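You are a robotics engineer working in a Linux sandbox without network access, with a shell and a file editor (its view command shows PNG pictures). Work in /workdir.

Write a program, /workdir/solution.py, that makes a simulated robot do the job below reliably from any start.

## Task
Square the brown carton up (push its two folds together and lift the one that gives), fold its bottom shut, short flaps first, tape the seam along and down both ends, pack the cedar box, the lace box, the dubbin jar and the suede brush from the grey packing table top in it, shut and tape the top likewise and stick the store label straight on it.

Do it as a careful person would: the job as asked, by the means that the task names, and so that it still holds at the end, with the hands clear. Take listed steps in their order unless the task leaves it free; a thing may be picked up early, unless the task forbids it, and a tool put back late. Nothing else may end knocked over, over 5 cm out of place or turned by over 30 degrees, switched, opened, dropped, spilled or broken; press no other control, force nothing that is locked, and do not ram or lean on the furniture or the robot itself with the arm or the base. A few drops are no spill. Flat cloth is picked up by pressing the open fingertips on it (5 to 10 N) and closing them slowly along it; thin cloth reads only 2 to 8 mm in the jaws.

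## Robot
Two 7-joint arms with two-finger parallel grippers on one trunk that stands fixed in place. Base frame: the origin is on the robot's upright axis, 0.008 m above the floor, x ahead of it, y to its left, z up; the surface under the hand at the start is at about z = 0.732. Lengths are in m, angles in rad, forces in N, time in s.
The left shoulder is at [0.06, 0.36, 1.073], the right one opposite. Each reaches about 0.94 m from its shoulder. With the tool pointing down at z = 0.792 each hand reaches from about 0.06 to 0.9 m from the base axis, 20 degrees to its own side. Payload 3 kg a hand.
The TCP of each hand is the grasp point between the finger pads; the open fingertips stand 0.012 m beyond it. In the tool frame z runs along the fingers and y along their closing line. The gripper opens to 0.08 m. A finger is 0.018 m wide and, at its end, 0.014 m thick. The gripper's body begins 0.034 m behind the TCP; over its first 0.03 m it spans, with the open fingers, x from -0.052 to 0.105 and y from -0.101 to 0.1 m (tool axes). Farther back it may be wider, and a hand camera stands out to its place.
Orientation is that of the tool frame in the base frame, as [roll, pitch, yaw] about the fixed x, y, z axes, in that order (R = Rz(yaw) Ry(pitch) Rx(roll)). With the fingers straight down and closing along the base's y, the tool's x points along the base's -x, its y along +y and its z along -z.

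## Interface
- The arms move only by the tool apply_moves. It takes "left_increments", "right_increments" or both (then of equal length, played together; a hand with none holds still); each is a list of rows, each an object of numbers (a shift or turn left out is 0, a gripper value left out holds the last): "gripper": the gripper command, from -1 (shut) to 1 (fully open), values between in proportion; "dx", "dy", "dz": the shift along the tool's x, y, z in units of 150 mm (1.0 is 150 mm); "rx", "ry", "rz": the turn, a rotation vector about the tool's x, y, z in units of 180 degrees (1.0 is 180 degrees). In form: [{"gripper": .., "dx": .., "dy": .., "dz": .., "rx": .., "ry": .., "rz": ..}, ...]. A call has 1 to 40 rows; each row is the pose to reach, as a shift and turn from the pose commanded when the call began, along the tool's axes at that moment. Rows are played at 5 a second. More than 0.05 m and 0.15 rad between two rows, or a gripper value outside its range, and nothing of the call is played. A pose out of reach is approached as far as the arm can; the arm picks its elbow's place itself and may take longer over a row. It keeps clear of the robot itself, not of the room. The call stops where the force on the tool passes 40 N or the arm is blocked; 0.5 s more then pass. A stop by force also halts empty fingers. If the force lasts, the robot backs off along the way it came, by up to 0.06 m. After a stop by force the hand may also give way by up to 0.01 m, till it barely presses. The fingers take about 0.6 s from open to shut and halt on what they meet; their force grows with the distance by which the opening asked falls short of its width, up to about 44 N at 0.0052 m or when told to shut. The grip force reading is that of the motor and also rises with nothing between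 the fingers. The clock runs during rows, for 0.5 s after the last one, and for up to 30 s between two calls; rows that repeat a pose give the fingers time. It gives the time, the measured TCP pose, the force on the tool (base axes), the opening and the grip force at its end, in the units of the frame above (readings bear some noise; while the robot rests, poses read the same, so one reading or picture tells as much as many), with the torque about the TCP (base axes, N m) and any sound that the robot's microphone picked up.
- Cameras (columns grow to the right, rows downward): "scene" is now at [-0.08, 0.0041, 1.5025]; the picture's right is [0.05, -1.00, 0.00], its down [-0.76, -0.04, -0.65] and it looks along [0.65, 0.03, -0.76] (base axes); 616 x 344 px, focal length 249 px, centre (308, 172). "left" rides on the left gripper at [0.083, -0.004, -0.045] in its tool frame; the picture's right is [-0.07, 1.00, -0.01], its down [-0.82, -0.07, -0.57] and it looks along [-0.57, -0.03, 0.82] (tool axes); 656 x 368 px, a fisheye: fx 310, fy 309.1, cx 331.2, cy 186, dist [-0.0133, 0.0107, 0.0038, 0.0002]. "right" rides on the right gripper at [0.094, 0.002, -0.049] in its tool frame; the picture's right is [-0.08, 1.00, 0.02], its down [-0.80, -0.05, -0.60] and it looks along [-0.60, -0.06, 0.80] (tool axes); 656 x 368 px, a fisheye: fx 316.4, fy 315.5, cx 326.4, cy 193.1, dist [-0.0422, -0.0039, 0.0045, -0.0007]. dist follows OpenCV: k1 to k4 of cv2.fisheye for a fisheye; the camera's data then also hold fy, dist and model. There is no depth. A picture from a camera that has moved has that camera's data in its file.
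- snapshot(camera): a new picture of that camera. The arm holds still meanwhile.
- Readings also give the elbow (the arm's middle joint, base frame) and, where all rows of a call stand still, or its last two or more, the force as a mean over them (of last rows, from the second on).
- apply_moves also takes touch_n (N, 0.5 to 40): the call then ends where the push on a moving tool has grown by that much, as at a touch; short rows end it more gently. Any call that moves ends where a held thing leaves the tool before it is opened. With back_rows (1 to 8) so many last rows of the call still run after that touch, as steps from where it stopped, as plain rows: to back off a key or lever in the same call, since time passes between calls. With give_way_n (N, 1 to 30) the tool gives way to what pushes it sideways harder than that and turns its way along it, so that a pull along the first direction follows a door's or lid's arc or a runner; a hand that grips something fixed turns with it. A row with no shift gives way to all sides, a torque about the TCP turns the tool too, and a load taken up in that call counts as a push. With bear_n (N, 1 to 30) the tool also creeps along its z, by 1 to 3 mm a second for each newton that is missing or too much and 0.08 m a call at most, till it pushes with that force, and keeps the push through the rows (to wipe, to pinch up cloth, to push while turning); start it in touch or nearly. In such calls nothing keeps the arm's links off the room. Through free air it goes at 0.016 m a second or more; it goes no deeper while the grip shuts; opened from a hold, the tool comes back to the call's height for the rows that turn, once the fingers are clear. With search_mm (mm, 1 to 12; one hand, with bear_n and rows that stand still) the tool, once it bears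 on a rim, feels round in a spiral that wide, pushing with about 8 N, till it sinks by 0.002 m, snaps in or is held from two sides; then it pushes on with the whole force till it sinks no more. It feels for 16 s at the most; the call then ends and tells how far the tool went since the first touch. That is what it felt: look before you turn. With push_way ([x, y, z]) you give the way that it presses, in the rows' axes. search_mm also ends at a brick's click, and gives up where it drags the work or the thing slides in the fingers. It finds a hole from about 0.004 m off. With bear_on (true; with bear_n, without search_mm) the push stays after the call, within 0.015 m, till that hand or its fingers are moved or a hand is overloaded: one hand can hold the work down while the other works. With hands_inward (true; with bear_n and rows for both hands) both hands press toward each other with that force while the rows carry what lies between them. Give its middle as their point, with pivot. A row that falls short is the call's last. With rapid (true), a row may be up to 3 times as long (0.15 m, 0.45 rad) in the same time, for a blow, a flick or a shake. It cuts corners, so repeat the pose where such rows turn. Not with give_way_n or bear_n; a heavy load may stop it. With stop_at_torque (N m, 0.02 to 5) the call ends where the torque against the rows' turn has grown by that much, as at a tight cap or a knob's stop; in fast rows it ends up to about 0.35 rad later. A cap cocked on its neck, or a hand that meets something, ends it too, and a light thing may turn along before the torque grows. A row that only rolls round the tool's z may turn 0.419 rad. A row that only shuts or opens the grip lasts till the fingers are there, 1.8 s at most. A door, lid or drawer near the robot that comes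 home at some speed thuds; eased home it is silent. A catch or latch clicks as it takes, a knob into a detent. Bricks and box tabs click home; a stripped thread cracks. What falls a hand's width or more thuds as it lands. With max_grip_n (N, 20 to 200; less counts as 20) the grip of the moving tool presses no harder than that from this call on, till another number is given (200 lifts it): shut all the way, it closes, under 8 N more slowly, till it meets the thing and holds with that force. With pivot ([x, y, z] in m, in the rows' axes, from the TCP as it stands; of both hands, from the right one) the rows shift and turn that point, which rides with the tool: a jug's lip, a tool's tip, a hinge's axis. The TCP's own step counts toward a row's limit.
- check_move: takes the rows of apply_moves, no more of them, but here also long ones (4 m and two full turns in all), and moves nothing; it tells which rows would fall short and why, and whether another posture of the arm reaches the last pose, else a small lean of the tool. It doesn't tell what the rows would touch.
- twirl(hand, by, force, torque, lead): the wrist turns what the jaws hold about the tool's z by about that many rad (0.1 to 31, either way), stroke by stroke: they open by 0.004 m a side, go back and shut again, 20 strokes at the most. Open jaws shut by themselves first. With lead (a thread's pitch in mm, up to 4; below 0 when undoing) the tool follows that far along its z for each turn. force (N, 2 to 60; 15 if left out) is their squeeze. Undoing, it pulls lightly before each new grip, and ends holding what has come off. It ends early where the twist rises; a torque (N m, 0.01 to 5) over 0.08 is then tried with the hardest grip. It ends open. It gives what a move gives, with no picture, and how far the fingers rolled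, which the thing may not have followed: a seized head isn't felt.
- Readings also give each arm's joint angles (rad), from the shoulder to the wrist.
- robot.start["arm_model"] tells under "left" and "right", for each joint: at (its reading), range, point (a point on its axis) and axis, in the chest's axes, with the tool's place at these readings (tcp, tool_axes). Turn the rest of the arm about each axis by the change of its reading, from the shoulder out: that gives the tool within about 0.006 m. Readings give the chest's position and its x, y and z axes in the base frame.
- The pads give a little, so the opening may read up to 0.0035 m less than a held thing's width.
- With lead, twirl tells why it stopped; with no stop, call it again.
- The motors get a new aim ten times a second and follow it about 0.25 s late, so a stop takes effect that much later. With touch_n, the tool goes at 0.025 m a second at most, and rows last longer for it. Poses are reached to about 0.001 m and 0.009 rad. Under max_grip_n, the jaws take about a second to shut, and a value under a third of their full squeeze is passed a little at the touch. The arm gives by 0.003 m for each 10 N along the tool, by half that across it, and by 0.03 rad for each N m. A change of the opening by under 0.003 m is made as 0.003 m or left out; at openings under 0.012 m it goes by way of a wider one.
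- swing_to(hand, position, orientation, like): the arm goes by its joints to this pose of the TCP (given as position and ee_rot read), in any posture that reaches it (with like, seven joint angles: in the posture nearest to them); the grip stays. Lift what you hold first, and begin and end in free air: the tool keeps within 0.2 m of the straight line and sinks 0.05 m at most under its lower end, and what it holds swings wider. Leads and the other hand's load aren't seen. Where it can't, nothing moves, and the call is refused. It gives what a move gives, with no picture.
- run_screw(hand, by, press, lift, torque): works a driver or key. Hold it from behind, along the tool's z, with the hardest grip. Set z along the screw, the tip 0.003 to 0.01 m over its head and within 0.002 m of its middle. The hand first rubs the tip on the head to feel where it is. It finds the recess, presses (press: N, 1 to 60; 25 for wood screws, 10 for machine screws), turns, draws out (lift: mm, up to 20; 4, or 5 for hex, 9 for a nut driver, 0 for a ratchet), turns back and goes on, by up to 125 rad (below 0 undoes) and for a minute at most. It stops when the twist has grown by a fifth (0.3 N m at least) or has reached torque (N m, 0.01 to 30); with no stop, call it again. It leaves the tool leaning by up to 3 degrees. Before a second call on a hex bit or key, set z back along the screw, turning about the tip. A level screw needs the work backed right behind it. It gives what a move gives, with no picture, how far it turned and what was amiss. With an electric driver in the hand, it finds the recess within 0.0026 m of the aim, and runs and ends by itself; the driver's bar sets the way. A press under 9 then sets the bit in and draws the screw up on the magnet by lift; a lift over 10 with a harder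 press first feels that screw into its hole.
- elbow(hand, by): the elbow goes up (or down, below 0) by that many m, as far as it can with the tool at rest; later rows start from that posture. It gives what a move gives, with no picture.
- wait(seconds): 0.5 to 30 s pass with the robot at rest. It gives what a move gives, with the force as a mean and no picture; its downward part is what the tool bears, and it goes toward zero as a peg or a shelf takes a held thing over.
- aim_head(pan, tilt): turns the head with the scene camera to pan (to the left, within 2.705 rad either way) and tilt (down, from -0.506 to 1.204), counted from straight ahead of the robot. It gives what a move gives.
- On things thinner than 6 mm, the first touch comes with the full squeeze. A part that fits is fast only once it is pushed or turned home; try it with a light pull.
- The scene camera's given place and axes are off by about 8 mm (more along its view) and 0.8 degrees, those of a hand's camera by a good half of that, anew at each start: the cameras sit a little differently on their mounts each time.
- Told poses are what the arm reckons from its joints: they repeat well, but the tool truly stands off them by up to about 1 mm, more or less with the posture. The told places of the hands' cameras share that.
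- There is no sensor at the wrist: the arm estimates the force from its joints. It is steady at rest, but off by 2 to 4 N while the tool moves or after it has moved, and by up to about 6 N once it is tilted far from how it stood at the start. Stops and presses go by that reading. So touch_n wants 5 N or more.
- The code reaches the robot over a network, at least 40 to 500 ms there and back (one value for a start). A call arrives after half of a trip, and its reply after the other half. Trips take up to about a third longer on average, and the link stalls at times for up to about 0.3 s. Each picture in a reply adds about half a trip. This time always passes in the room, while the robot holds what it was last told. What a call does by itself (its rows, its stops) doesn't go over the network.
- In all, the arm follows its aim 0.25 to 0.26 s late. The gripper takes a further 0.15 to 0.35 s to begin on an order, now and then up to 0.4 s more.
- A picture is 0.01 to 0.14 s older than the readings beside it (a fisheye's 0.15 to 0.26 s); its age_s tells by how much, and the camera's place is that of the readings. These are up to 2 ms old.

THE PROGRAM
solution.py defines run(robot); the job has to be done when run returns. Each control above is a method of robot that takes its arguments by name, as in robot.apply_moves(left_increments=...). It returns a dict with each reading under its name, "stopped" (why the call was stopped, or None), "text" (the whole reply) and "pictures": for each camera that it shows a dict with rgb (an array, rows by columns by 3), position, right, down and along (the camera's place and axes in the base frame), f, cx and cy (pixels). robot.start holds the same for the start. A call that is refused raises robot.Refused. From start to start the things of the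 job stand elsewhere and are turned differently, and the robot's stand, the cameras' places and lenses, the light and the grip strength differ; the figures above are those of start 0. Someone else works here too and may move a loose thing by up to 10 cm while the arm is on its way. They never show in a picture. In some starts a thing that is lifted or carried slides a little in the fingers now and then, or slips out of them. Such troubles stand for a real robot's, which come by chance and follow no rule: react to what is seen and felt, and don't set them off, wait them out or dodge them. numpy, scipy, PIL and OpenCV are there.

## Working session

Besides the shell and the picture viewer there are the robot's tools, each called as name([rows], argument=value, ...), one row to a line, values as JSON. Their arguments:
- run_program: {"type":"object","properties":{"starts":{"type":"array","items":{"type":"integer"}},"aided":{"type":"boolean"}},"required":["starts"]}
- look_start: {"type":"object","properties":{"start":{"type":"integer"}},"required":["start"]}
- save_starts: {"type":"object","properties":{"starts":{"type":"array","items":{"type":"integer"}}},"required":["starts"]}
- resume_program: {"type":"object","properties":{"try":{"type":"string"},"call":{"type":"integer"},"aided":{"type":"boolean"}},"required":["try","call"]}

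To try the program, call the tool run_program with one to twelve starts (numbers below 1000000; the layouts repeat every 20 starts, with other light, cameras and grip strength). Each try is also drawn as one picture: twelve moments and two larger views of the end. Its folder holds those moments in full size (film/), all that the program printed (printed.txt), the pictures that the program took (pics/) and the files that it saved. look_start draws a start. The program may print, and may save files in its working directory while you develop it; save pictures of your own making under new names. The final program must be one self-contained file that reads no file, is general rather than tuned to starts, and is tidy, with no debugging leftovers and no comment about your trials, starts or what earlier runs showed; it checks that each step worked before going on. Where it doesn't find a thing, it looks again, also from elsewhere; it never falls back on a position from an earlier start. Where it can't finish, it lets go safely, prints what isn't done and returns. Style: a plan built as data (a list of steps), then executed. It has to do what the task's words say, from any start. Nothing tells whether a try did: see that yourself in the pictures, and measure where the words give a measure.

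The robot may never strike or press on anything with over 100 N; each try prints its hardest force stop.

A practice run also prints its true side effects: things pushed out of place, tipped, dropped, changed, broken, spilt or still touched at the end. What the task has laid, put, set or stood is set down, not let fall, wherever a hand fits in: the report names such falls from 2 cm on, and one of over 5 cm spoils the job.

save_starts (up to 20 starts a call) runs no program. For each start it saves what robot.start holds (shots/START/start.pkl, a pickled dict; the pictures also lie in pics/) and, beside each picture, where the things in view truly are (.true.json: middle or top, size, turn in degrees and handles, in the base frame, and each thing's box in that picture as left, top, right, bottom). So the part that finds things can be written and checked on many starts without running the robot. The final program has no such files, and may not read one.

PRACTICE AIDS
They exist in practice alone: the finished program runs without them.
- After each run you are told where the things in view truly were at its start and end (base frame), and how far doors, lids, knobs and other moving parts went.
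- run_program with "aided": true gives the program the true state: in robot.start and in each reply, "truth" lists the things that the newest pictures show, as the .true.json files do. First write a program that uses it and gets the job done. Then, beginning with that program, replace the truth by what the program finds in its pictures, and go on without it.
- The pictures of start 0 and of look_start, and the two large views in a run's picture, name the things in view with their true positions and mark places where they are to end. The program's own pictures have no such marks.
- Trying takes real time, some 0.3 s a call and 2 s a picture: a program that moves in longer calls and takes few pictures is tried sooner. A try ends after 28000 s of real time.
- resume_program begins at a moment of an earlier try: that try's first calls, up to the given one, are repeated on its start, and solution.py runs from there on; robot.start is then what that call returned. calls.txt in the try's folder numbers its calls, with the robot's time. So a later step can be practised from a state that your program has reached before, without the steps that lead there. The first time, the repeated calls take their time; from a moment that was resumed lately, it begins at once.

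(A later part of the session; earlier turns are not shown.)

```bash
cd /workdir && cat src/60_steps.py src/70_plan.py
```

```text
# ---------------------------------------------------------------- the steps

def calibrate(bench, views, flat, height_doubt, spans):
    """Fit the flat carton's place and the cameras' errors to each other."""
    fit = fit_outline(views, lambda v: Place(v[:3], v[3]).put(KINDS['flat carton'].solids), flat.values,
                      [0.03, 0.03, height_doubt, 5], 'tan', spans=spans, loose=list(bench.cameras.values()))
    expect(fit.agreement > 0.6, 'the views of the flat carton do not agree')
    return Place(fit.values[:3], fit.values[3])


def slot_depth(views, flat):
    """How clearly the slots between the upper flaps show where they would be, away from the fold that gives."""
    across = flat.world(lattice(np.arange(-0.047, -0.022, 0.002), [-0.11, -0.095, -0.08, 0.08, 0.095, 0.11], FLAT_THICKNESS))
    return sum(np.ptp(sample(view.contrast('white'), view.pixels(across)).mean(1)) for view in views)


def survey(bench):
    arms = bench.arms
    for wide in bench.overviews():
        flat = find('flat carton', wide, Place((0.6, 0, TABLE_HEIGHT), -90), (0.32, 0.5))
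        if flat:
            break
    expect(flat, 'the flat carton is nowhere to be seen')
    facing, close = Place(flat.origin, heading(flat.origin)), []
    arms.both([Pose(facing(-0.04, 0.17 * side, 0.3), leaning(-side * facing.s, 5, side * facing.s)) for side in (1, -1)], hold=1)
    close += bench.look(*HANDS)
    arms.both([Pose(facing(-0.1, 0.135 * side, 0.27), pointing(-Z, -facing.e)) for side in (1, -1)], hold=1)
    close += bench.look(*HANDS)
    flat = calibrate(bench, wide + close, flat, 0.015, (0.03, 0.02, 0.012, 0.006, 0.003))
    flat = max(flat, flat.shifted(turn=180), key=lambda place: slot_depth(close, place))

    feeling = fingertip(flat(z=FLAT_THICKNESS), pointing(-Z, -facing.e), 0)
    arms.both((feeling.moved(0.12 * Z), watching('right', flat)))
    arms.move('left', feeling.moved(0.012 * Z), step=0.02)
    expect(arms.move('left', feeling.moved(-0.012 * Z), step=0.002, touch_n=6), 'the carton is not felt where it is seen')
    arms.bear('left', 8)
    height = arms.pose('left').p[2] - TIP - FLAT_THICKNESS - 0.002
    bench.rise('left')
    flat = calibrate(bench, wide + close, Place([*flat.origin[:2], height], flat.yaw), 0.0001, (0.006, 0.003, 0.002))

    table = find('table', wide, Place((0.4, 0, height), 0), (0.25, 0.4))
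    expect(table, "the table's edges are not seen")
    bench.things, bench.carton = {'table': table}, Carton(flat, 'lying', FLAT_ANGLE)
    for name, e, s in (('blue store box', 0.6, 0.4), ('green store box', 0.6, -0.4), ('leaflet', 0.47, 0)):
        place = find(name, wide, table.shifted(e, s), (0.2, 0.25))
        expect(place, f'the {name} is not seen')
        bench.things[name] = place
    for name in ('tape gun', 'label', *GOODS):
        if not bench.find(name, wide + close):
            bench.seek(name, HANDS)


def pick_up(bench, hand, name, hold, heights, widths, force):
    """Take a thing at the pose hold(place), looking at it from each of the heights on the way down."""
    arms = bench.arms
    for _ in range(4):
        pose = hold(bench.hover(hand, name, hold, heights))
        arms.move(hand, pose.moved(0.035 * Z))
        if not arms.move(hand, pose, step=0.005, touch_n=12):
            if widths[0] < arms.shut(hand, force) < widths[1]:
                return pose
            arms.release(hand, pose.width)
        bench.rise(hand)
    raise Trouble(f'the fingers do not get hold of the {name}')


def take(bench, name, grip):
    """Pick one of the goods up with the left hand; grip(place) tells the turn and lean of the hand."""
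    width = GOODS[name].size[1]
    widths = (width - 0.008, width + 0.004)
    pose = pick_up(bench, 'left', name, lambda place: gripping(name, place, *grip(place)), (0.12, 0.05), widths, 20)
    bench.arms.holds['left'] = Hold(widths[0], lambda: (bench.rise('left'), set_down(bench, 'left', pose)))


def set_down(bench, hand, pose, height=0.25):
    """Carry what a hand holds to a pose on the table, coming from that height, and let go."""
    arms = bench.arms
    arms.move(hand, within_reach(hand, pose.moved(height * Z).jaws(0)), pose.moved(0.015 * Z).jaws(0), step=0.03)
    arms.move(hand, pose.jaws(0), step=0.002, touch_n=9)
    arms.release(hand, pose.width)
    bench.rise(hand)


def make_room(bench):
    arms, things = bench.arms, bench.things
    bench.work = choose_work_place(things)
    bench.squaring = choose_squaring_place(things, bench.carton.place, bench.work)
    room = room_needed(bench.carton.place, bench.squaring, bench.work)
    arms.move('right', lookout('right'))
    for _ in range(2 * len(GOODS)):
        names = [name for name in GOODS if not can_stay(things, name, room, bench.work)]
        moves = ((name, choose_parking(things, name, bench.carton, room, bench.work, margin))
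                 for margin in (0.012, 0.003) for name in names)
        name, parking = next((move for move in moves if move[1]), (None, None))
        if parking is None:
            break
        spot, grip = parking
        take(bench, name, lambda place: grip)
        arms.shift('left', 0.065 * Z, step=0.025)
        set_down(bench, 'left', gripping(name, spot, *grip), 0.065)
        things[name] = spot


def slide_carton(bench):
    """Two fingertips press on the flat carton and slide it to where there is room at both folds."""
    arms, goal, flat = bench.arms, bench.squaring, bench.see_carton().place
    for _ in range(7):
        if flat.distance(goal) < 0.008 and abs(wrap(flat.yaw - goal.yaw)) < 3:
            return
        path = [place for place in sliding_path(flat, goal, 13) if abs(wrap(place.yaw - flat.yaw)) < 62]
        hold = sliding_hold(path)
        arms.both(sliding(flat, hold, 0.08), sliding(flat, hold, 0.012))
        arms.both(sliding(flat, hold, 0.001), step=0.003)
        arms.both(*[sliding(place, hold, 0.001) for place in path[:1] * 6 + path], step=0.012, turn=0.05, hold=1, bear_n=8)
        bench.rise(*HANDS)
        flat = bench.see_carton({'place': path[-1]}, {}).place
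    raise Trouble('the flat carton does not slide into place')


def square_up(bench):
    """Push the folds together, lift the one that gives, and bend the creases past square so that the carton stays open."""
    arms, tube = bench.arms, bench.work.shifted(turn=TUBE_TURN)
    carton = bench.see_carton({'angle': FLAT_ANGLE}, {'angle': 25}, {'angle': 52}, {'angle': 52, 'place': tube})
    start, bite = (FLAT_ANGLE, next(bench.bites)) if carton.angle < 4.5 else (carton.angle, -0.001)
    flat, end = carton.place.shifted(SHORT * (1 - cos(start)) / 2), tube.shifted(0.035)
    squeeze = np.interp(start, [2, 13, 45], [0.01, 0.009, 0.002])
    arms.both(prising(flat, start, -0.03, 0.14), prising(flat, start, -0.022, 0.03))
    arms.both(prising(flat, start, -0.02, 0.005), step=0.005)
    arms.both(prising(flat, start, -0.014, 0, bite), prising(flat, start, squeeze, 0, bite), step=0.002, hold=1)
    stages = [stage for stage in ((6, 0.011), (13, 0.009), (20, 0.006), (28, 0.004)) if stage[0] > start]
    arms.both(*[prising(flat, *stage, 0, bite) for stage in [(start, squeeze), *stages]], step=0.005, hold=2)
    if (arms.force('right') - arms.force('left')) @ flat.e / 2 > 15:
        arms.both(prising(flat, start, squeeze, 0, bite), prising(flat, start, -0.02, 0.002), step=0.005)
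        raise Trouble('the fold does not give')
    arms.both(prising(flat, max(start, 45), 0.003), *[overbending(flat, *stage) for stage in OVERBENDING], step=0.008, hold=1)
    arms.both(*[overbending(flat.toward(end, share), *CARRYING) for share in np.linspace(0, 1, 10)], step=0.01, turn=0.05)
    arms.both(*[overbending(end, *stage) for stage in EASING], step=0.008)
    arms.both([arms.aim[hand].moved(0.01 * Z + out * end.e) for hand, out in zip(HANDS, (-0.02, 0.065))], step=0.008)
    bench.rise(*HANDS)
    carton = bench.see_carton({'angle': 54, 'place': tube}, {})
    expect(carton.angle > 48, 'the carton does not stay open')
    expect(carton.place.distance(tube) < 0.05 and abs(wrap(carton.place.yaw - tube.yaw)) < 20, 'the carton slipped')


def stand_on_top(bench):
    """Stand the open carton up by one of its bottom flaps."""
    arms, stand = bench.arms, bench.work.shifted(turn=STAND_TURN)
    standing = {'stance': 'on flaps', 'angle': 69, 'place': stand}
    carton = bench.see_carton({}, standing)
    if carton.stance == 'lying':
        tube, height = carton.place, SHORT * sin(carton.angle) + BOARD
        pinch = upending(tube, height, 0, 0, width=0.04)
        arms.move('right', upending(tube, height, 45, 0.1, width=0.04).moved(-0.08 * tube.s),
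                  pinch.moved(0.07 * Z - 0.06 * tube.s), pinch.moved(-0.045 * tube.s))
        arms.move('right', pinch, step=0.012)
        arms.pinch_flap('right')
        arms.move('right', *[upending(tube.toward(stand, angle / 90), height, angle, 0.012) for angle in range(0, 91, 10)], step=0.015)
        arms.move('right', upending(stand, height, 90, 0), step=0.003, hold=1)
        arms.release('right', 0.04)
        arms.shift('right', 0.07 * Z)
        expect(bench.see_carton(standing, {}).stance == 'on flaps', 'the carton does not stand')


def crease_bottom_short_flaps(bench):
    creased = {'angle': 87, 'flaps': SHORTS_IN}
    arms, rim = bench.arms, bench.see_carton({}, creased).rim
    arms.both(on_bottom_short_flaps(rim, 0, 0.04, 0.08), on_bottom_short_flaps(rim, 0, 0.015))
    arms.both(*[on_bottom_short_flaps(rim, angle) for angle in (*range(0, 120, 15), 119, 119, *range(105, 29, -15))], step=0.01)
    arms.both(on_bottom_short_flaps(rim, 0, 0.02), on_bottom_short_flaps(rim, 0, 0.04, 0.08))
    expect(min(bench.see_carton(creased, {}).flaps[1::2]) > 45, 'a short flap springs back too far')


def turn_lengthwise(bench):
    """Carry the standing carton to the work place by a long flap."""
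    arms, start = bench.arms, bench.see_carton({}, {'place': bench.work}).place

    def pinch(place, up, width):
        return Pose(place(0, -(SHORT + BOARD) / 2, RIM_ON_FLAPS + FLAP - 0.02 + up), pointing(-Z, place.e), width)

    arms.move('right', pinch(start, 0.08, 0.04), pinch(start, 0.04, 0.04))
    arms.move('right', pinch(start, 0, 0.04), step=0.012)
    arms.pinch_flap('right')
    arms.move('right', *[pinch(start.toward(bench.work, share), 0.015, 0) for share in np.linspace(0, 1, 8)], step=0.015, turn=0.1)
    arms.move('right', pinch(bench.work, 0, 0), step=0.003, hold=1)
    arms.release('right', 0.03)
    arms.shift('right', 0.07 * Z)
    expect_at_work_place(bench, bench.see_carton({'place': bench.work}))


def expect_at_work_place(bench, carton):
    off, askew = carton.place.distance(bench.work), abs(wrap(carton.place.yaw - bench.work.yaw))
    expect(off < 0.025 and askew < 8, 'the carton is not at the work place')


def crease_top_short_flaps(bench):
    creased = {'flaps': SPREAD_SHORTS_IN}
    arms, rim = bench.arms, bench.see_carton({}, creased).rim
    arms.both(on_top_short_flaps(rim, 0, 0.02, 0.1), on_top_short_flaps(rim, 0, 0.018))
    arms.both(*[on_top_short_flaps(rim, angle) for angle in (0, 10, 20, *range(30, 120, 15), 119, 119, 90, 65, 45)], step=0.01)
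    arms.both(on_top_short_flaps(rim, 45, up=0.1))
    expect(min(bench.see_carton(creased, {}).flaps[1::2]) > 45, 'a short flap springs back too far')


def fold_long_flaps(bench):
    """The left hand keeps the short flaps down till the first long flap is over them, then folds the second."""
    arms, carton = bench.arms, bench.see_carton({}, {'flaps': HALF_SHUT})
    rim, empty = carton.rim, carton.stance == 'on flaps'
    angles = [-10, 0, 12, 24, 36, 48] if empty else [-80, -60, -45, -30, -15, 0, 15, 30, 48]

    def on_flap_at(hand, angle, up=0.0):
        return on_long_flap(rim, hand, angle, up, by_edge=empty)

    arms.both((holding_short_flaps(rim, 0.12), on_flap_at('right', angles[0], 0.06 if empty else 0.14)),
              (holding_short_flaps(rim, 0.06), on_flap_at('right', angles[0], 0.015 if empty else 0.03)))
    arms.move('left', holding_short_flaps(rim, 0), step=0.01, hold=1)
    arms.move('right', *[on_flap_at('right', angle) for angle in angles[1:]], step=0.008, hold=1)
    arms.move('left', holding_short_flaps(rim, 0.115), holding_short_flaps(rim, 0.13).moved(0.08 * rim.s), step=0.02)
    arms.move('right', *[on_flap_at('right', angle) for angle in (57, 68, 79, 90)], on_flap_at('right', 90, -0.003), step=0.008, hold=1)
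    arms.bear('right', 14)
    arms.move('left', on_flap_at('left', angles[0], 0.05 if empty else 0.12), on_flap_at('left', angles[0], 0.015 if empty else 0.03))
    arms.move('left', *[on_flap_at('left', angle) for angle in (*angles[1:], 60, 75, 90)], on_flap_at('left', 90, -0.004), step=0.01, hold=3)
    arms.both(*[[on_flap_at(hand, angle) for hand in HANDS] for angle in (75, 60, 45, 30, 15)], step=0.012)
    arms.both([on_flap_at(hand, 0, 0.03) for hand in HANDS])
    arms.settle(*HANDS)
    expect(min(bench.see_carton({'flaps': HALF_SHUT}, {}).flaps[::2]) > 25, 'a long flap springs back too far')


def fetch_gun(bench):
    """Take the gun by its handle and rear it up. Returns how it sits in the fingers."""
    arms, things = bench.arms, bench.things
    feeder = solids_of(things, ['label'])

    def seat_at(place):
        clear = clearance(rearing_gun(place, 0).world(hand_points(0.05)), feeder) > 0.006
        return GUN_SEAT if clear else HIGH_GUN_SEAT

    pick_up(bench, 'right', 'tape gun', lambda place: rearing_gun(place, 0, seat_at(place)).jaws(0.05), (0.2, 0.1), (0.015, 0.03), 200)
    place = things['tape gun']
    arms.holds['right'] = Hold(0.015, lambda: (bench.rise('right'), return_gun(bench, seat_at(place))))
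    arms.move('right', *[rearing_gun(place, share, seat_at(place)) for share in np.linspace(0.1, 1, 10)], step=0.015, turn=0.1)
    return seat_at(place)


def return_gun(bench, seat):
    arms, place = bench.arms, bench.things['tape gun']
    arms.move('right', rearing_gun(place, 1, seat).moved(0.1 * Z), rearing_gun(place, 1, seat).moved(0.02 * Z))
    arms.move('right', *[rearing_gun(place, share, seat) for share in np.linspace(1, 0.02, 11)], step=0.012, turn=0.1)
    arms.move('right', rearing_gun(place, 0, seat), step=0.002, touch_n=10)
    arms.release('right', 0.05)
    bench.rise('right')


def roll_tape(bench, face, seat):
    """Roll the tape up the far end, along the seam and down the near end, while the left hand holds the flaps shut."""
    arms, r, end, correction = bench.arms, ROLLER_RADIUS, LONG / 2 + BOARD, np.zeros(3)

    def roll(*stages, **options):
        arms.move('right', *[taping(face, *stage, seat).moved(correction) for stage in stages], **options)
        log('ROLL', stages[-1][2], face.local(gun_in_hand(arms.pose('right'), seat, GUN_ROLLER)) * 1000, 'give', face.axes @ (gun_in_hand(arms.pose('right'), seat, GUN_ROLLER) - gun_in_hand(arms.aim['right'], seat, GUN_ROLLER)) * 1000, 'corr', face.axes @ correction * 1000)  # DEV

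    def press(stage, way):
        """Go on or back till the arm gives as much as it does under a firm push."""
        for _ in range(5):
            roll(stage, step=0.004, hold=1)
            give = (gun_in_hand(arms.aim['right'], seat, GUN_ROLLER) - gun_in_hand(arms.pose('right'), seat, GUN_ROLLER)) @ way
            if abs(give - FIRM_GIVE) < 0.0012:
                return
            correction[:] += 1.2 * (FIRM_GIVE - give) * way
        raise Trouble('the roller does not bear on the carton')

    arms.move('right', taping(face, end + r + 0.02, 0.04, 88, seat).moved(-0.12 * face.s))
    roll((end + r + 0.02, 0.02, 88), (end + r + 0.014, -0.055, 88), step=0.03)
    bench.look('right', 'scene')  # DEV
    press((end + r - 0.008, -0.055, 88), -face.e)
    roll((end + r - 0.008, -0.004, 88), *[(end - 0.007 + (r - 0.002) * cos(a), r * sin(a) - 0.002, 88) for a in (22, 45, 67, 90)], step=0.007)
    press((end - 0.008, r - 0.004, 88), -Z)
    roll((0.02, r - 0.004, 88), step=0.01, hold=1)
    arms.shift('left', 0.03 * Z, step=0.01)
    arms.shift('left', 0.2 * face.s + 0.05 * Z)
    arms.settle('left')
    roll((-0.02, r - 0.005, 70), (-0.06, r - 0.007, 52), step=0.012)
    press((-0.06, r - 0.007, 52), -Z)
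    roll((0.004 - end, r - 0.008, 40), step=0.012, hold=1)
    arms.move('left', pressing(face, 0.05, 0.2, 0.07, 0.06), pressing(face, 0.05, 0, 0.07, 0.06), pressing(face, 0.05, 0, 0.025, 0.06))
    arms.move('left', pressing(face, 0.05, 0, 0, 0.06), step=0.005)
    arms.bear('left', 16)
    roll((-end - 0.008, r - 0.007, 40), (-end - r - 0.008, 0, 38), (-end - r - 0.008, -0.007, 35), step=0.005)
    press((0.008 - end - r, -0.007, 35), face.e)
    roll((0.009 - end - r, -0.05, 35), step=0.007, hold=1)
    roll((-end - r - 0.02, -0.05, 35), (-end - r - 0.02, 0.03, 45), step=0.015)
    arms.shift('left', 0.04 * Z, step=0.015)
    arms.settle('left')
    arms.move('left', watching('left', bench.carton.place))
    roll((-0.08, 0.06, 55), (0.05, 0.07, 80))
    bench.look('right', 'scene')  # DEV


def tape_seam(bench):
    arms, face = bench.arms, bench.see_carton({'flaps': HALF_SHUT}, {'flaps': SHUT}).face
    arms.both((holding_long_flaps(face, 0.1, JAW_LIMIT), lookout('right', 0.12, 0.1)))
    arms.move('left', holding_long_flaps(face, 0.06, JAW_LIMIT))
    arms.move('left', *[holding_long_flaps(face, up, width) for up, width in ((0.02, 0.08), (0.014, 0.065), (0.01, 0.05), (0.006, 0.035))], step=0.008)
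    arms.move('left', holding_long_flaps(face, -0.003, 0.035), step=0.003)
    arms.bear('left', 14)
    seat = fetch_gun(bench)
    arms.shift('right', 0.1 * Z)
    roll_tape(bench, face, seat)
    return_gun(bench, seat)
    face = bench.see_carton({'flaps': SHUT}, {'flaps': HALF_SHUT}).face
    arms.both([within_reach(hand, Pose(face(0.11 * side, 0.09 * side, 0.1), pointing(-Z, side * (face.e + 0.6 * face.s))))
               for hand, side in SIDE.items()], hold=1)
    bench.look()


def turn_over(bench):
    """Turn the carton end over end between both hands, a quarter turn at a time."""
    arms, squeeze = bench.arms, 0.0055
    carton = bench.see_carton({}, {'stance': 'on end', 'flaps': SHUT})
    quarters = [(0, 0.025, (0, 0.003), 'on end', SHUT), (90, 0.088, (0.002, 0), 'upright', OPEN)]
    quarters = quarters[('on flaps', 'on end', 'upright').index(carton.stance):]
    for start, below, _, _, _ in quarters[:1]:
        arms.both(clamping(carton.place, start, below, -0.04, 0.12))
    for start, below, lifts, stance, flaps in quarters:
        place = bench.carton.place
        arms.both(clamping(place, start, below, -0.015, lifts[0]), step=0.03)
        arms.both(clamping(place, start, below, squeeze, lifts[0]), step=0.003, hold=1)
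        path = [clamping(place.toward(bench.work, turn / 90), start + turn, below, squeeze, 0.015) for turn in range(0, 91, 10)]
        arms.both(*path, step=0.02, turn=0.1, hold=1)
        arms.both(clamping(bench.work, start + 90, below, squeeze, lifts[1]), step=0.003, hold=2)
        expect((arms.force('left') - arms.force('right')) @ bench.work.s / 2 > 3, 'the carton slipped from between the hands')
        arms.both(clamping(bench.work, start + 90, below, -0.015, lifts[1]), step=0.005)
        bench.carton = Carton(bench.work, stance, 90, flaps)
        if stance == 'upright':
            arms.both(clamping(bench.work, 180, below, -0.025, 0.02), clamping(bench.work, 180, below, -0.08, 0.18))
    expect(bench.see_carton({}, {'stance': 'on end', 'flaps': SHUT}).stance == 'upright', 'the carton is not upright')


def spread_long_flaps(bench):
    arms, rim = bench.arms, bench.see_carton({}, {'flaps': SPREAD}).rim
    arms.both(spreading(rim, 0, 0.16), spreading(rim, 0, 0.1))
    arms.both(*[spreading(rim, angle) for angle in (*range(0, 106, 15), *range(105, 29, -15))], step=0.012)
    bench.rise(*HANDS)
    expect(max(bench.see_carton({'flaps': SPREAD}, {}).flaps[::2]) < -40, 'a long flap does not stay out of the way')


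def pack(bench, name):
    arms, (roll, tilt, e, s, up), width = bench.arms, GOODS[name].stow, GOODS[name].size[1]
    solids = round_open_carton(bench.things, name, bench.carton.place)
    take(bench, name, lambda place: easiest_grip(name, place, solids)[:1])
    bench.rise('left')
    place = bench.see_carton(hands=['right']).place

    def inside(share, above):
        return reaching_in(place, roll * share, tilt, e * share, s, up + above)

    arms.move('left', inside(0, 0.25 - up), inside(0, 0.16 - up))
    arms.move('left', inside(0, 0.015), step=0.012)
    arms.move('left', *[inside(share, 0.015 * (1 - share ** 2)) for share in (0.25, 0.5, 0.75, 1)], step=0.005, turn=0.06, hold=1)
    arms.release('left', width + 0.004, width + 0.008, width + 0.014)
    arms.move('left', inside(1, 0.025), inside(0.66, 0.03), inside(0.33, 0.03), inside(0, 0.03), step=0.01, turn=0.08)
    arms.move('left', inside(0, 0.22 - up), step=0.02)
    arms.move('left', Pose(place(0, -0.03, 0.24), pointing(-Z, place.s), JAW_LIMIT), hold=1)
    bench.look('left')


def peel_label(bench):
    """Pinch the label by a corner of its free end and peel it off the feeder. Returns the side and slant of the pinch."""
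    arms = bench.arms
    label = bench.hover('right', 'label', lambda place: Pose(place(0.02), pointing(-Z, place.e)), [0.2])
    solids = solids_of(bench.things, [name for name in FIXTURES if name != 'label']) + bench.carton.solids
    pinch = max(((1, 0), (-1, 0), (1, 20), (1, 40), (-1, 20)),
                key=lambda pinch: min(0.008, *(ease('right', peeling(label, *pinch, out, 0, 0.02), solids) for out in (0, 0.034))))

    def corner(*stages, **options):
        arms.move('right', *[peeling(label, *pinch, *stage) for stage in stages], **options)

    corner((0.034, 0.1, 0.02), (0.034, 0.02, 0.02))
    corner((0.034, 0.003, 0.02), (0.019, -0.003, 0.02), (0.004, -0.003, 0.02), (0, -0.003, 0.02), (0, 0, 0.014), step=0.004, hold=2)
    corner((0.002, 0.008, 0), step=0.003, hold=4)
    corner((-0.006, 0.033, 0), (-0.006, 0.07, 0), step=0.005)
    corner((-0.006, 0.14, 0), step=0.015)
    return pinch


def see_label(bench, spot):
    """The place of the label near a spot, as seen from straight above; None if it is not there."""
    bench.arms.move('left', Pose(spot(-0.04, 0, 0.14), pointing(-Z, -spot.e), JAW_LIMIT), hold=1)
    views = bench.look('left')
    marks = [('grey', 1, border(LABEL_LENGTH - 0.006, LABEL_WIDTH - 0.005, 0)), ('grey', -1, border(LABEL_LENGTH + 0.012, LABEL_WIDTH + 0.012, 0))]
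    place, score = search(views, marks, spot, (0.03, 0.03), range(-30, 31, 3), 0.002)
    fit = fit_outline(views, lambda v: Place(v[:3], v[3]).put([block(LABEL_LENGTH, LABEL_WIDTH, 0.0005)]), place.values,
                      [0.01, 0.01, 0.005, 5], 'paper', spans=(0.004, 0.003, 0.002))
    log('LABEL', score, fit.agreement, spot.local(fit.values[:3]), fit.values[3] - spot.yaw, 'true', spot.local(TL()['centre']), wrap(TL()['yaw'] - 90 - spot.yaw, 180), TL()['foot_top_z'])  # DEV
    return Place(fit.values[:3], fit.values[3]) if score > 0.3 else None


def stick_label(bench):
    """Hold the label over the carton, square it with the seam by sight, and press it on from its free end."""
    arms, face = bench.arms, bench.see_carton().face
    side, slant = peel_label(bench)
    spot = aim = face.shifted(-side * 0.07 * sin(slant), LABEL_OFF_SEAM)

    def lay(*stage, dip=3, **options):
        arms.move('right', laying_label(aim, side, slant, *stage, dip=dip), **options)

    def dab(e, *heights):
        return [pressing(spot, e * side, 0, up) for up in heights]

    lay(0.11, 0, 0.1, step=0.03, turn=0.12)
    for _ in range(2):
        lay(0.03, 0, dip=-8, step=0.015, hold=2)
        label = see_label(bench, spot.shifted(z=0.03))
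        expect(label, 'the label is not in the fingers')
        aim = Place(spot(*label.local(aim.origin)[:2]), aim.yaw + spot.yaw - label.yaw)
    lay(0.018, 0, step=0.004)
    arms.shift('left', 0.14 * spot.s)
    arms.move('left', pressing(spot, 0.032 * side, 0.116, 0.1), *dab(0.032, 0.025))
    arms.move('left', *dab(0.032, -0.004), step=0.004, hold=2)
    lay(0.018, 0.014, hold=3)
    lay(0.018, 0.014, 0.03, step=0.004)
    lay(0.08, 0.014, 0.1)
    arms.move('left', *dab(0.032, 0.02), *[pose for e in (0.01, -0.012, -0.034) for pose in dab(e, 0.02, -0.004, -0.004, -0.004, 0.02)], step=0.005)
    bench.rise(*HANDS)
    arms.move('right', lookout('right'))
    label = see_label(bench, spot)
    expect(label and abs(label.yaw - spot.yaw) < 4, 'the label does not lie straight on the carton')


def withdraw(bench):
    bench.rise(*HANDS)
    bench.arms.both([lookout(hand) for hand in HANDS])


# ---------------------------------------------------------------- the plan

Step = namedtuple('Step', 'what do arguments', defaults=[()])
PLAN = [
    Step('find the things', survey),
    Step('make room on the table', make_room),
    Step('slide the flat carton clear', slide_carton),
    Step('square the carton up', square_up),
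    Step('stand it bottom up', stand_on_top),
    Step('fold the short bottom flaps', crease_bottom_short_flaps),
    Step('turn the seam toward the robot', turn_lengthwise),
    Step('fold the long bottom flaps', fold_long_flaps),
    Step('tape the bottom', tape_seam),
    Step('turn the carton over', turn_over),
    Step('bend the long top flaps out', spread_long_flaps),
    *(Step(f'pack the {name}', pack, [name]) for name in GOODS),
    Step('fold the short top flaps', crease_top_short_flaps),
    Step('fold the long top flaps', fold_long_flaps),
    Step('tape the top', tape_seam),
    Step('stick the label on', stick_label),
    Step('take the hands away', withdraw),
]


def let_go(bench):
    """Put back what the hands hold and take them clear."""
    arms = bench.arms
    for hand in HANDS:
        try:
            if arms.holds[hand]:
                arms.holds[hand].put_back()
            arms.shift(hand, 0.005 * Z - 0.035 * arms.aim[hand].R[:, 2], step=0.01)
        except (Trouble, arms.robot.Refused) as trouble:
            print(f'While freeing the {hand} hand: {trouble}')
    for hand in HANDS:
        try:
            bench.rise(hand)
        except (Trouble, arms.robot.Refused) as trouble:
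            print(f'While raising the {hand} hand: {trouble}')


def attempt(bench, step):
    for _ in range(3):
        try:
            step.do(bench, *step.arguments)
            return True
        except (Trouble, bench.arms.robot.Refused) as trouble:
            print(f'Trying to {step.what}: {trouble}')
            let_go(bench)
    return False


def run(robot):
    bench = Bench(robot)
    for number, step in enumerate(PLAN):
        if not attempt(bench, step):
            print('Not done:', '; '.join(left.what for left in PLAN[number:]))
            return
    print('The carton is packed, taped and labelled.')
```

```bash
cd /workdir && cat build.py dev/ov.py dev/ed.py dev/lg.sh dev/sh.py dev/d.py
```

```text
"""build.py [run first] [last] : dev build (optionally resuming at step `first` of a run);  build.py final"""
import os, sys, glob, re, pickle, base64
src = ''.join(open(f).read() for f in sorted(glob.glob('/workdir/src/*.py'))); a = sys.argv[1:]
if a == ['final']:
    src = ''.join(l for l in src.splitlines(True) if '# DEV' not in l)
else:
    calls, state, first = 0, None, 0
    if a and not a[0].isdigit():
        first = int(a[1]); calls, st = pickle.load(open(glob.glob(f'/workdir/runs/{a[0]}/states.pkl')[0], 'rb'))[first]; state = base64.b64encode(pickle.dumps(st)).decode(); print('resume', a[0], 'call', calls); a = a[2:]
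    names = re.findall(r'^def (\w+)', open('/workdir/src/60_steps.py').read(), re.M)
    src += f'\nCALLS0, STATE, FIRST, LAST, STEPNAMES = {calls}, {state!r}, {first}, {int(a[0]) if a else 99}, {names}\n' + open('/workdir/dev/ov.py').read()
if os.environ.get('EXP'): src += open(os.environ['EXP']).read() + "\nSTEPNAMES.append('exp'); PLAN = (PLAN if LAST < 99 else []) + [wrapped(98, Step('exp', exp))]\n"
compile(src, 's', 'exec'); open('/workdir/solution.py', 'w').write(src)


# ---- dev overlay
import pickle, base64, traceback, time
np.set_printoptions(precision=3, suppress=True, linewidth=200)
REC, TRUE, STATES, LOG, QS = [], {}, {}, [], []
def truth(o):
    t = o.get('truth', [])
    if isinstance(t, dict): t = t.get('things', t)
    return {x['name']: x for x in t}
def TL(): return TRUE.get('store label', dict(centre=[0, 0, 0], yaw=0, foot_top_z=0))
def log(*a): LOG.append(' '.join(map(str, a)))
LIM = {'left': [[-2.86234, 2.86234], [-1.72788, 1.72788], [-2.86234, 2.86234], [0.10472, 3.03687], [-2.86234, 2.86234], [-0.57596, 3.12414], [-3.64774, 2.07694]], 'right': [[-2.86234, 2.86234], [-1.72788, 1.72788], [-2.86234, 2.86234], [0.10472, 3.03687], [-2.86234, 2.86234], [-0.57596, 3.12414], [-3.64774, 2.07694]]}
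class Dev: calls = CALLS0; step = -1
_call, _look, _fit, _find = Arms.call, Bench.look, Bench.see_carton, Bench.find
def jm(arms, h):
    q = np.array(arms.readings[h + '_joint angles']); lim = np.array(LIM[h]); m = np.minimum(q - lim[:, 0], lim[:, 1] - q)
    return f' J{m.argmin() + 1}:{m.min():.2f}' if m.min() < 0.15 else ''
def call(self, control, **kw):
    o = _call(self, control, **kw); Dev.calls += 1
    if control not in ('snapshot', 'check_move'):
        QS.append((Dev.calls, [(o[h + '_joint angles'], o[h + '_position'], o[h + '_ee_rot']) for h in HANDS]))
        fr = [f for f in traceback.extract_stack() if f.name in STEPNAMES]
        log(f"  #{Dev.calls} t{o['time_s']:.0f} L{fr[-1].lineno if fr else 0}", *[f"{h[0]}{'*' if h + '_increments' in kw else ''} {self.pose(h).p} F{self.force(h).round().astype(int)} w{self.width(h) * 1000:.1f}{jm(self, h)}" for h in HANDS], (o['stopped'] or '')[:150], *[l[:160] for l in o['text'].split('\n') if 'heard' in l or 'out of reach' in l])
    return o
def look(self, *names):
    V = []
    for c in names or self.cameras:
        V += _look(self, c); o = self.arms.readings; p = dict(o['pictures'][c]); p['rgb'] = cv2.imencode('.png', np.ascontiguousarray(p['rgb']))[1]; t = truth(o)
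        REC.append(dict(tag=Dev.step, call=Dev.calls, cam=c, pic=p, tool=V[-1].tool and tuple(V[-1].tool), truth=t)); TRUE.update({k: {**v, 'call': Dev.calls} for k, v in t.items()})
    g = TRUE.get('red tape gun')
    if self.arms.holds['right'] and self.arms.holds['right'][0] == 0.015 and g: p = self.arms.pose('right'); log('GUN in hand', p.R.T @ (g['centre'] - p.p), 'tilt', g['tilt'])
    return V
def true_carton():
    d = {k[13:]: v for k, v in TRUE.items() if k.startswith('brown carton') and v['call'] > Dev.calls - 3}; s = ''
    for a, b in (('left wall', 'right wall'), ('', 'back wall')):
        if a in d and b in d: s = f"{(np.array(d[a]['centre']) + d[b]['centre']) / 2}"
    if '' in d: s += f" yaw {d['']['yaw']} tilt {d['']['tilt']}"
    return s + ' ' + ' '.join(f"{''.join(w[0] for w in k.split())}={v['now']:.0f}" for k, v in sorted(d.items()) if abs(v.get('now', 0)) > 1.5)
def see_carton(self, *a, **k):
    try: return _fit(self, *a, **k)
    finally:
        c = max(self.fits, key=lambda f: f.agreement).values
        log(f'CARTON {c.stance} {c.place.origin[:2]} {c.place.yaw:.1f} {c.angle:.1f} {np.round(c.flaps).astype(int)} agr', *[f'{f.agreement:.2f}' for f in self.fits], '| true', true_carton())
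def find_(self, name, views, near=None):
    p = _find(self, name, views, near); t = TRUE.get({'tape gun': 'red tape gun', 'label': 'store label'}.get(name, name))
    log('FIND', name, *(['none'] if p is None else [p.values[[0, 1, 3]], np.round(p.info, 2), t and ((p.origin - t['centre'])[:2] * 1000).round()])); return p
Arms.call, Bench.look, Bench.see_carton, Bench.find = call, look, see_carton, find_
def enc(x):
    if isinstance(x, Place): return ('P', x.values.tolist())
    if isinstance(x, Camera): return ('K', {k: enc(v) for k, v in vars(x).items()})
    if isinstance(x, Pose): return ('O', [enc(v) for v in x])
    if isinstance(x, Carton): return ('C', [enc(v) for v in x])
    if isinstance(x, dict): return ('D', {k: enc(v) for k, v in x.items()})
    if isinstance(x, np.ndarray): return ('A', x.tolist())
    return ('V', x)
def dec(x):
    k, v = x
    if k == 'K': c = Camera((0, 0)); vars(c).update({a: dec(b) for a, b in v.items()}); return c
    return {'P': lambda: Place(v[:3], v[3]), 'O': lambda: Pose(*map(dec, v)), 'C': lambda: Carton(*map(dec, v)), 'D': lambda: {a: dec(b) for a, b in v.items()}, 'A': lambda: np.array(v), 'V': lambda: v}[k]()
_init, _run = Bench.__init__, run
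def init(self, robot):
    _init(self, robot); Dev.bench = self
    if STATE: vars(self).update(dec(pickle.loads(base64.b64decode(STATE))))
Bench.__init__ = init
def snapshot_state(bench): return (Dev.calls, enc({k: v for k, v in vars(bench).items() if k not in ('arms', 'fits', 'views', 'bites')}))
def wrapped(i, step):
    def do(bench, *a):
        Dev.step = i; STATES.setdefault(i, snapshot_state(bench)); log(f'STEP {i} {step.what} @{Dev.calls}')
        try: r = step.do(bench, *a)
        except Exception as x: log('FAIL', repr(x)[:200], [f.lineno for f in traceback.extract_tb(x.__traceback__)]); bench.look(); raise
        STATES[i + 1] = snapshot_state(bench); return r
    return step._replace(do=do)
PLAN = [wrapped(i, s) for i, s in enumerate(PLAN)][FIRST:LAST]
def run(robot):
    try: _run(robot)
    except Exception as x:
        if not isinstance(x, Trouble): print(traceback.format_exc()[-700:])
        Dev.bench.look()
    finally:
        STATES['end'] = snapshot_state(Dev.bench); STATES['q'] = QS
        pickle.dump(REC, open('rec.pkl', 'wb')); pickle.dump(STATES, open('states.pkl', 'wb')); open('log.txt', 'w').write('\n'.join(LOG) + '\n')

import glob
def _f(f): return glob.glob(f'/workdir/src/{f}*')[0] if f[:2].isdigit() else f
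def sub(f, a, b, every=False):
    f = _f(f); s = open(f).read(); assert s.count(a) == 1 or every and s.count(a), (f, a, s.count(a)); open(f, 'w').write(s.replace(a, b))
def between(f, a, b, new):
    f = _f(f); s = open(f).read(); i = s.index(a); j = s.index(b, i + 1) if b else len(s); open(f, 'w').write(s[:i] + new + s[j:])
#!/bin/bash
# lg.sh run [tail-lines] : log of a run without the routine lines
f=$(ls -d /workdir/runs/$1* | tail -1)/log.txt
if [ -n "$2" ]; then tail -n $2 $f | cut -c1-230; else grep -v '^  #' $f | cut -c1-230; fi
"""sh.py run cols cam slice [x0 x1 y0 y1] : recorded pictures"""
exec(open('/workdir/dev/d.py').read())
a=sys.argv[1:]; R=[r for r in recs(a[0]) if r['cam'][0] in a[2]]; R=eval(f'R[{a[3]}]') if ':' in a[3] else [r for r in R if r['call'] in eval(f'[{a[3]}]')]
x0,x1,y0,y1=map(int,a[4:8]) if len(a)>4 else (0,999,0,999); print([r['call'] for r in R])
save([r['pic']['rgb'][y0:y1,x0:x1] for r in R],cols=int(a[1]))
"""offline access to src + recordings"""
import glob, pickle, sys, os, shutil
from PIL import Image
exec(''.join(open(f).read() for f in sorted(glob.glob('/workdir/src/[0-7]*.py'))))
np.set_printoptions(precision=4, suppress=True, linewidth=200)
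def keep():
    for f in glob.glob('/workdir/runs/*/rec.pkl'):
        shutil.move(f, '/workdir/data/' + f.split('/')[-2] + '.pkl')
def recs(name):
    keep(); R = pickle.load(open(sorted(glob.glob(f'/workdir/data/{name}*.pkl'))[0], 'rb'))
    for r in R:
        if 'pic' in r: r['pic']['rgb'] = cv2.imdecode(r['pic']['rgb'], 1)
    return R
def save(ims, f='/tmp/a.png', cols=None):
    cols = cols or len(ims); w = max(i.shape[1] for i in ims); h = max(i.shape[0] for i in ims)
    W = np.zeros((h * ((len(ims) + cols - 1) // cols), w * cols, 3), np.uint8)
    for i, im in enumerate(ims):
        im = np.clip(im, 0, 255); W[(i // cols) * h:(i // cols) * h + im.shape[0], (i % cols) * w:(i % cols) * w + im.shape[1]] = im if im.ndim == 3 else im[..., None]
    Image.fromarray(W).save(f)
import json
def shot(k):
    S = pickle.load(open(f'/workdir/shots/{k}/start.pkl', 'rb')); T = {}
    for c in ('right', 'left', 'scene'):
        d = json.load(open(f'/workdir/shots/{k}/pics/000_{c}.true.json'))
        for x in (d if isinstance(d, list) else d.get('things', d)): T[x['name']] = x
    return [dict(tag='park', cam=c, pic=S['pictures'][c], truth=T, tool=None if c == 'scene' else (np.array(S[c + '_position']), Rotation.from_euler('xyz', S[c + '_ee_rot']).as_matrix(), 0.08)) for c in ('left', 'right', 'scene')]
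def views(R):
    E = {c: Camera(np.array([.003, .005]) * (1 + (c == 'scene'))) for c in ('left', 'right', 'scene')}
    V = [View(E[r['cam']], r['pic'], r['tool'] and Pose(*r['tool'])) for r in R]
    for v, r in zip(V, R): v.name = r['cam']; v.raw = r['pic']['rgb'].astype(np.float32)
    return V
def alltruth(R): return {k: v for r in R for k, v in r['truth'].items()}
def true_flat(T):
    zt = T['red tape gun']['foot_top_z'][0]
    l, k = np.array(T['brown carton left wall']['centre']), np.array(T['brown carton back wall']['centre']); u = unit((k - l) * [1, 1, 0]); c = l + 0.11 * u; c[2] = zt
    return Place(c, heading(u))
def draw(v, solids, screens=(), im=None, sc=2, col=(0,255,255)):
    if im is None: im=cv2.resize(v.raw,None,fx=sc,fy=sc,interpolation=cv2.INTER_CUBIC).clip(0,255).astype(np.uint8)
    a,b,sh=edge_samples(solids,0.006); C=np.vstack([s.reshape(-1,3) for s in solids]); P=C[a]+sh*(C[b]-C[a]); ch,n=outline(v,solids,P,C[b]-C[a])
    for p in (v.pixels(P[ch])+.5)*sc-.5: cv2.circle(im,tuple(int(round(x)) for x in p),1,col,-1)
    return im
def load(k, run='068'):
    R = recs(f'0??_start{k}'); V = views(R); o, yaw, E = pickle.load(open('/workdir/data/cal.pkl', 'rb'))[k]; T = alltruth(R)
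    for v in V[:3]: v.camera.error = E[v.name]
    return R, V, T
def ortho(v, P):
    px = v.pixels(P).astype(np.float32); return cv2.remap(v.raw, px[..., 0], px[..., 1], cv2.INTER_CUBIC).clip(0, 255)
def tplace(x, turn=0): return Place([*x['centre'][:2], x['foot_top_z'][0]], x['yaw'] + turn)
def grid(im, n):
    im = im.copy(); im[::n] = im[::n] * 0.6 + [0, 100, 100]; im[:, ::n] = im[:, ::n] * 0.6 + [0, 100, 100]; return im
def state(run, step):
    src = open('/workdir/dev/ov.py').read(); exec(src[src.index('def dec(x)'):src.index('_init, _run')], globals())
    return dec(pickle.load(open(glob.glob(f'/workdir/runs/{run}*/states.pkl')[0], 'rb'))[step][1])
```

```bash
cd /workdir && python3 build.py
```

```text
(no output)
```

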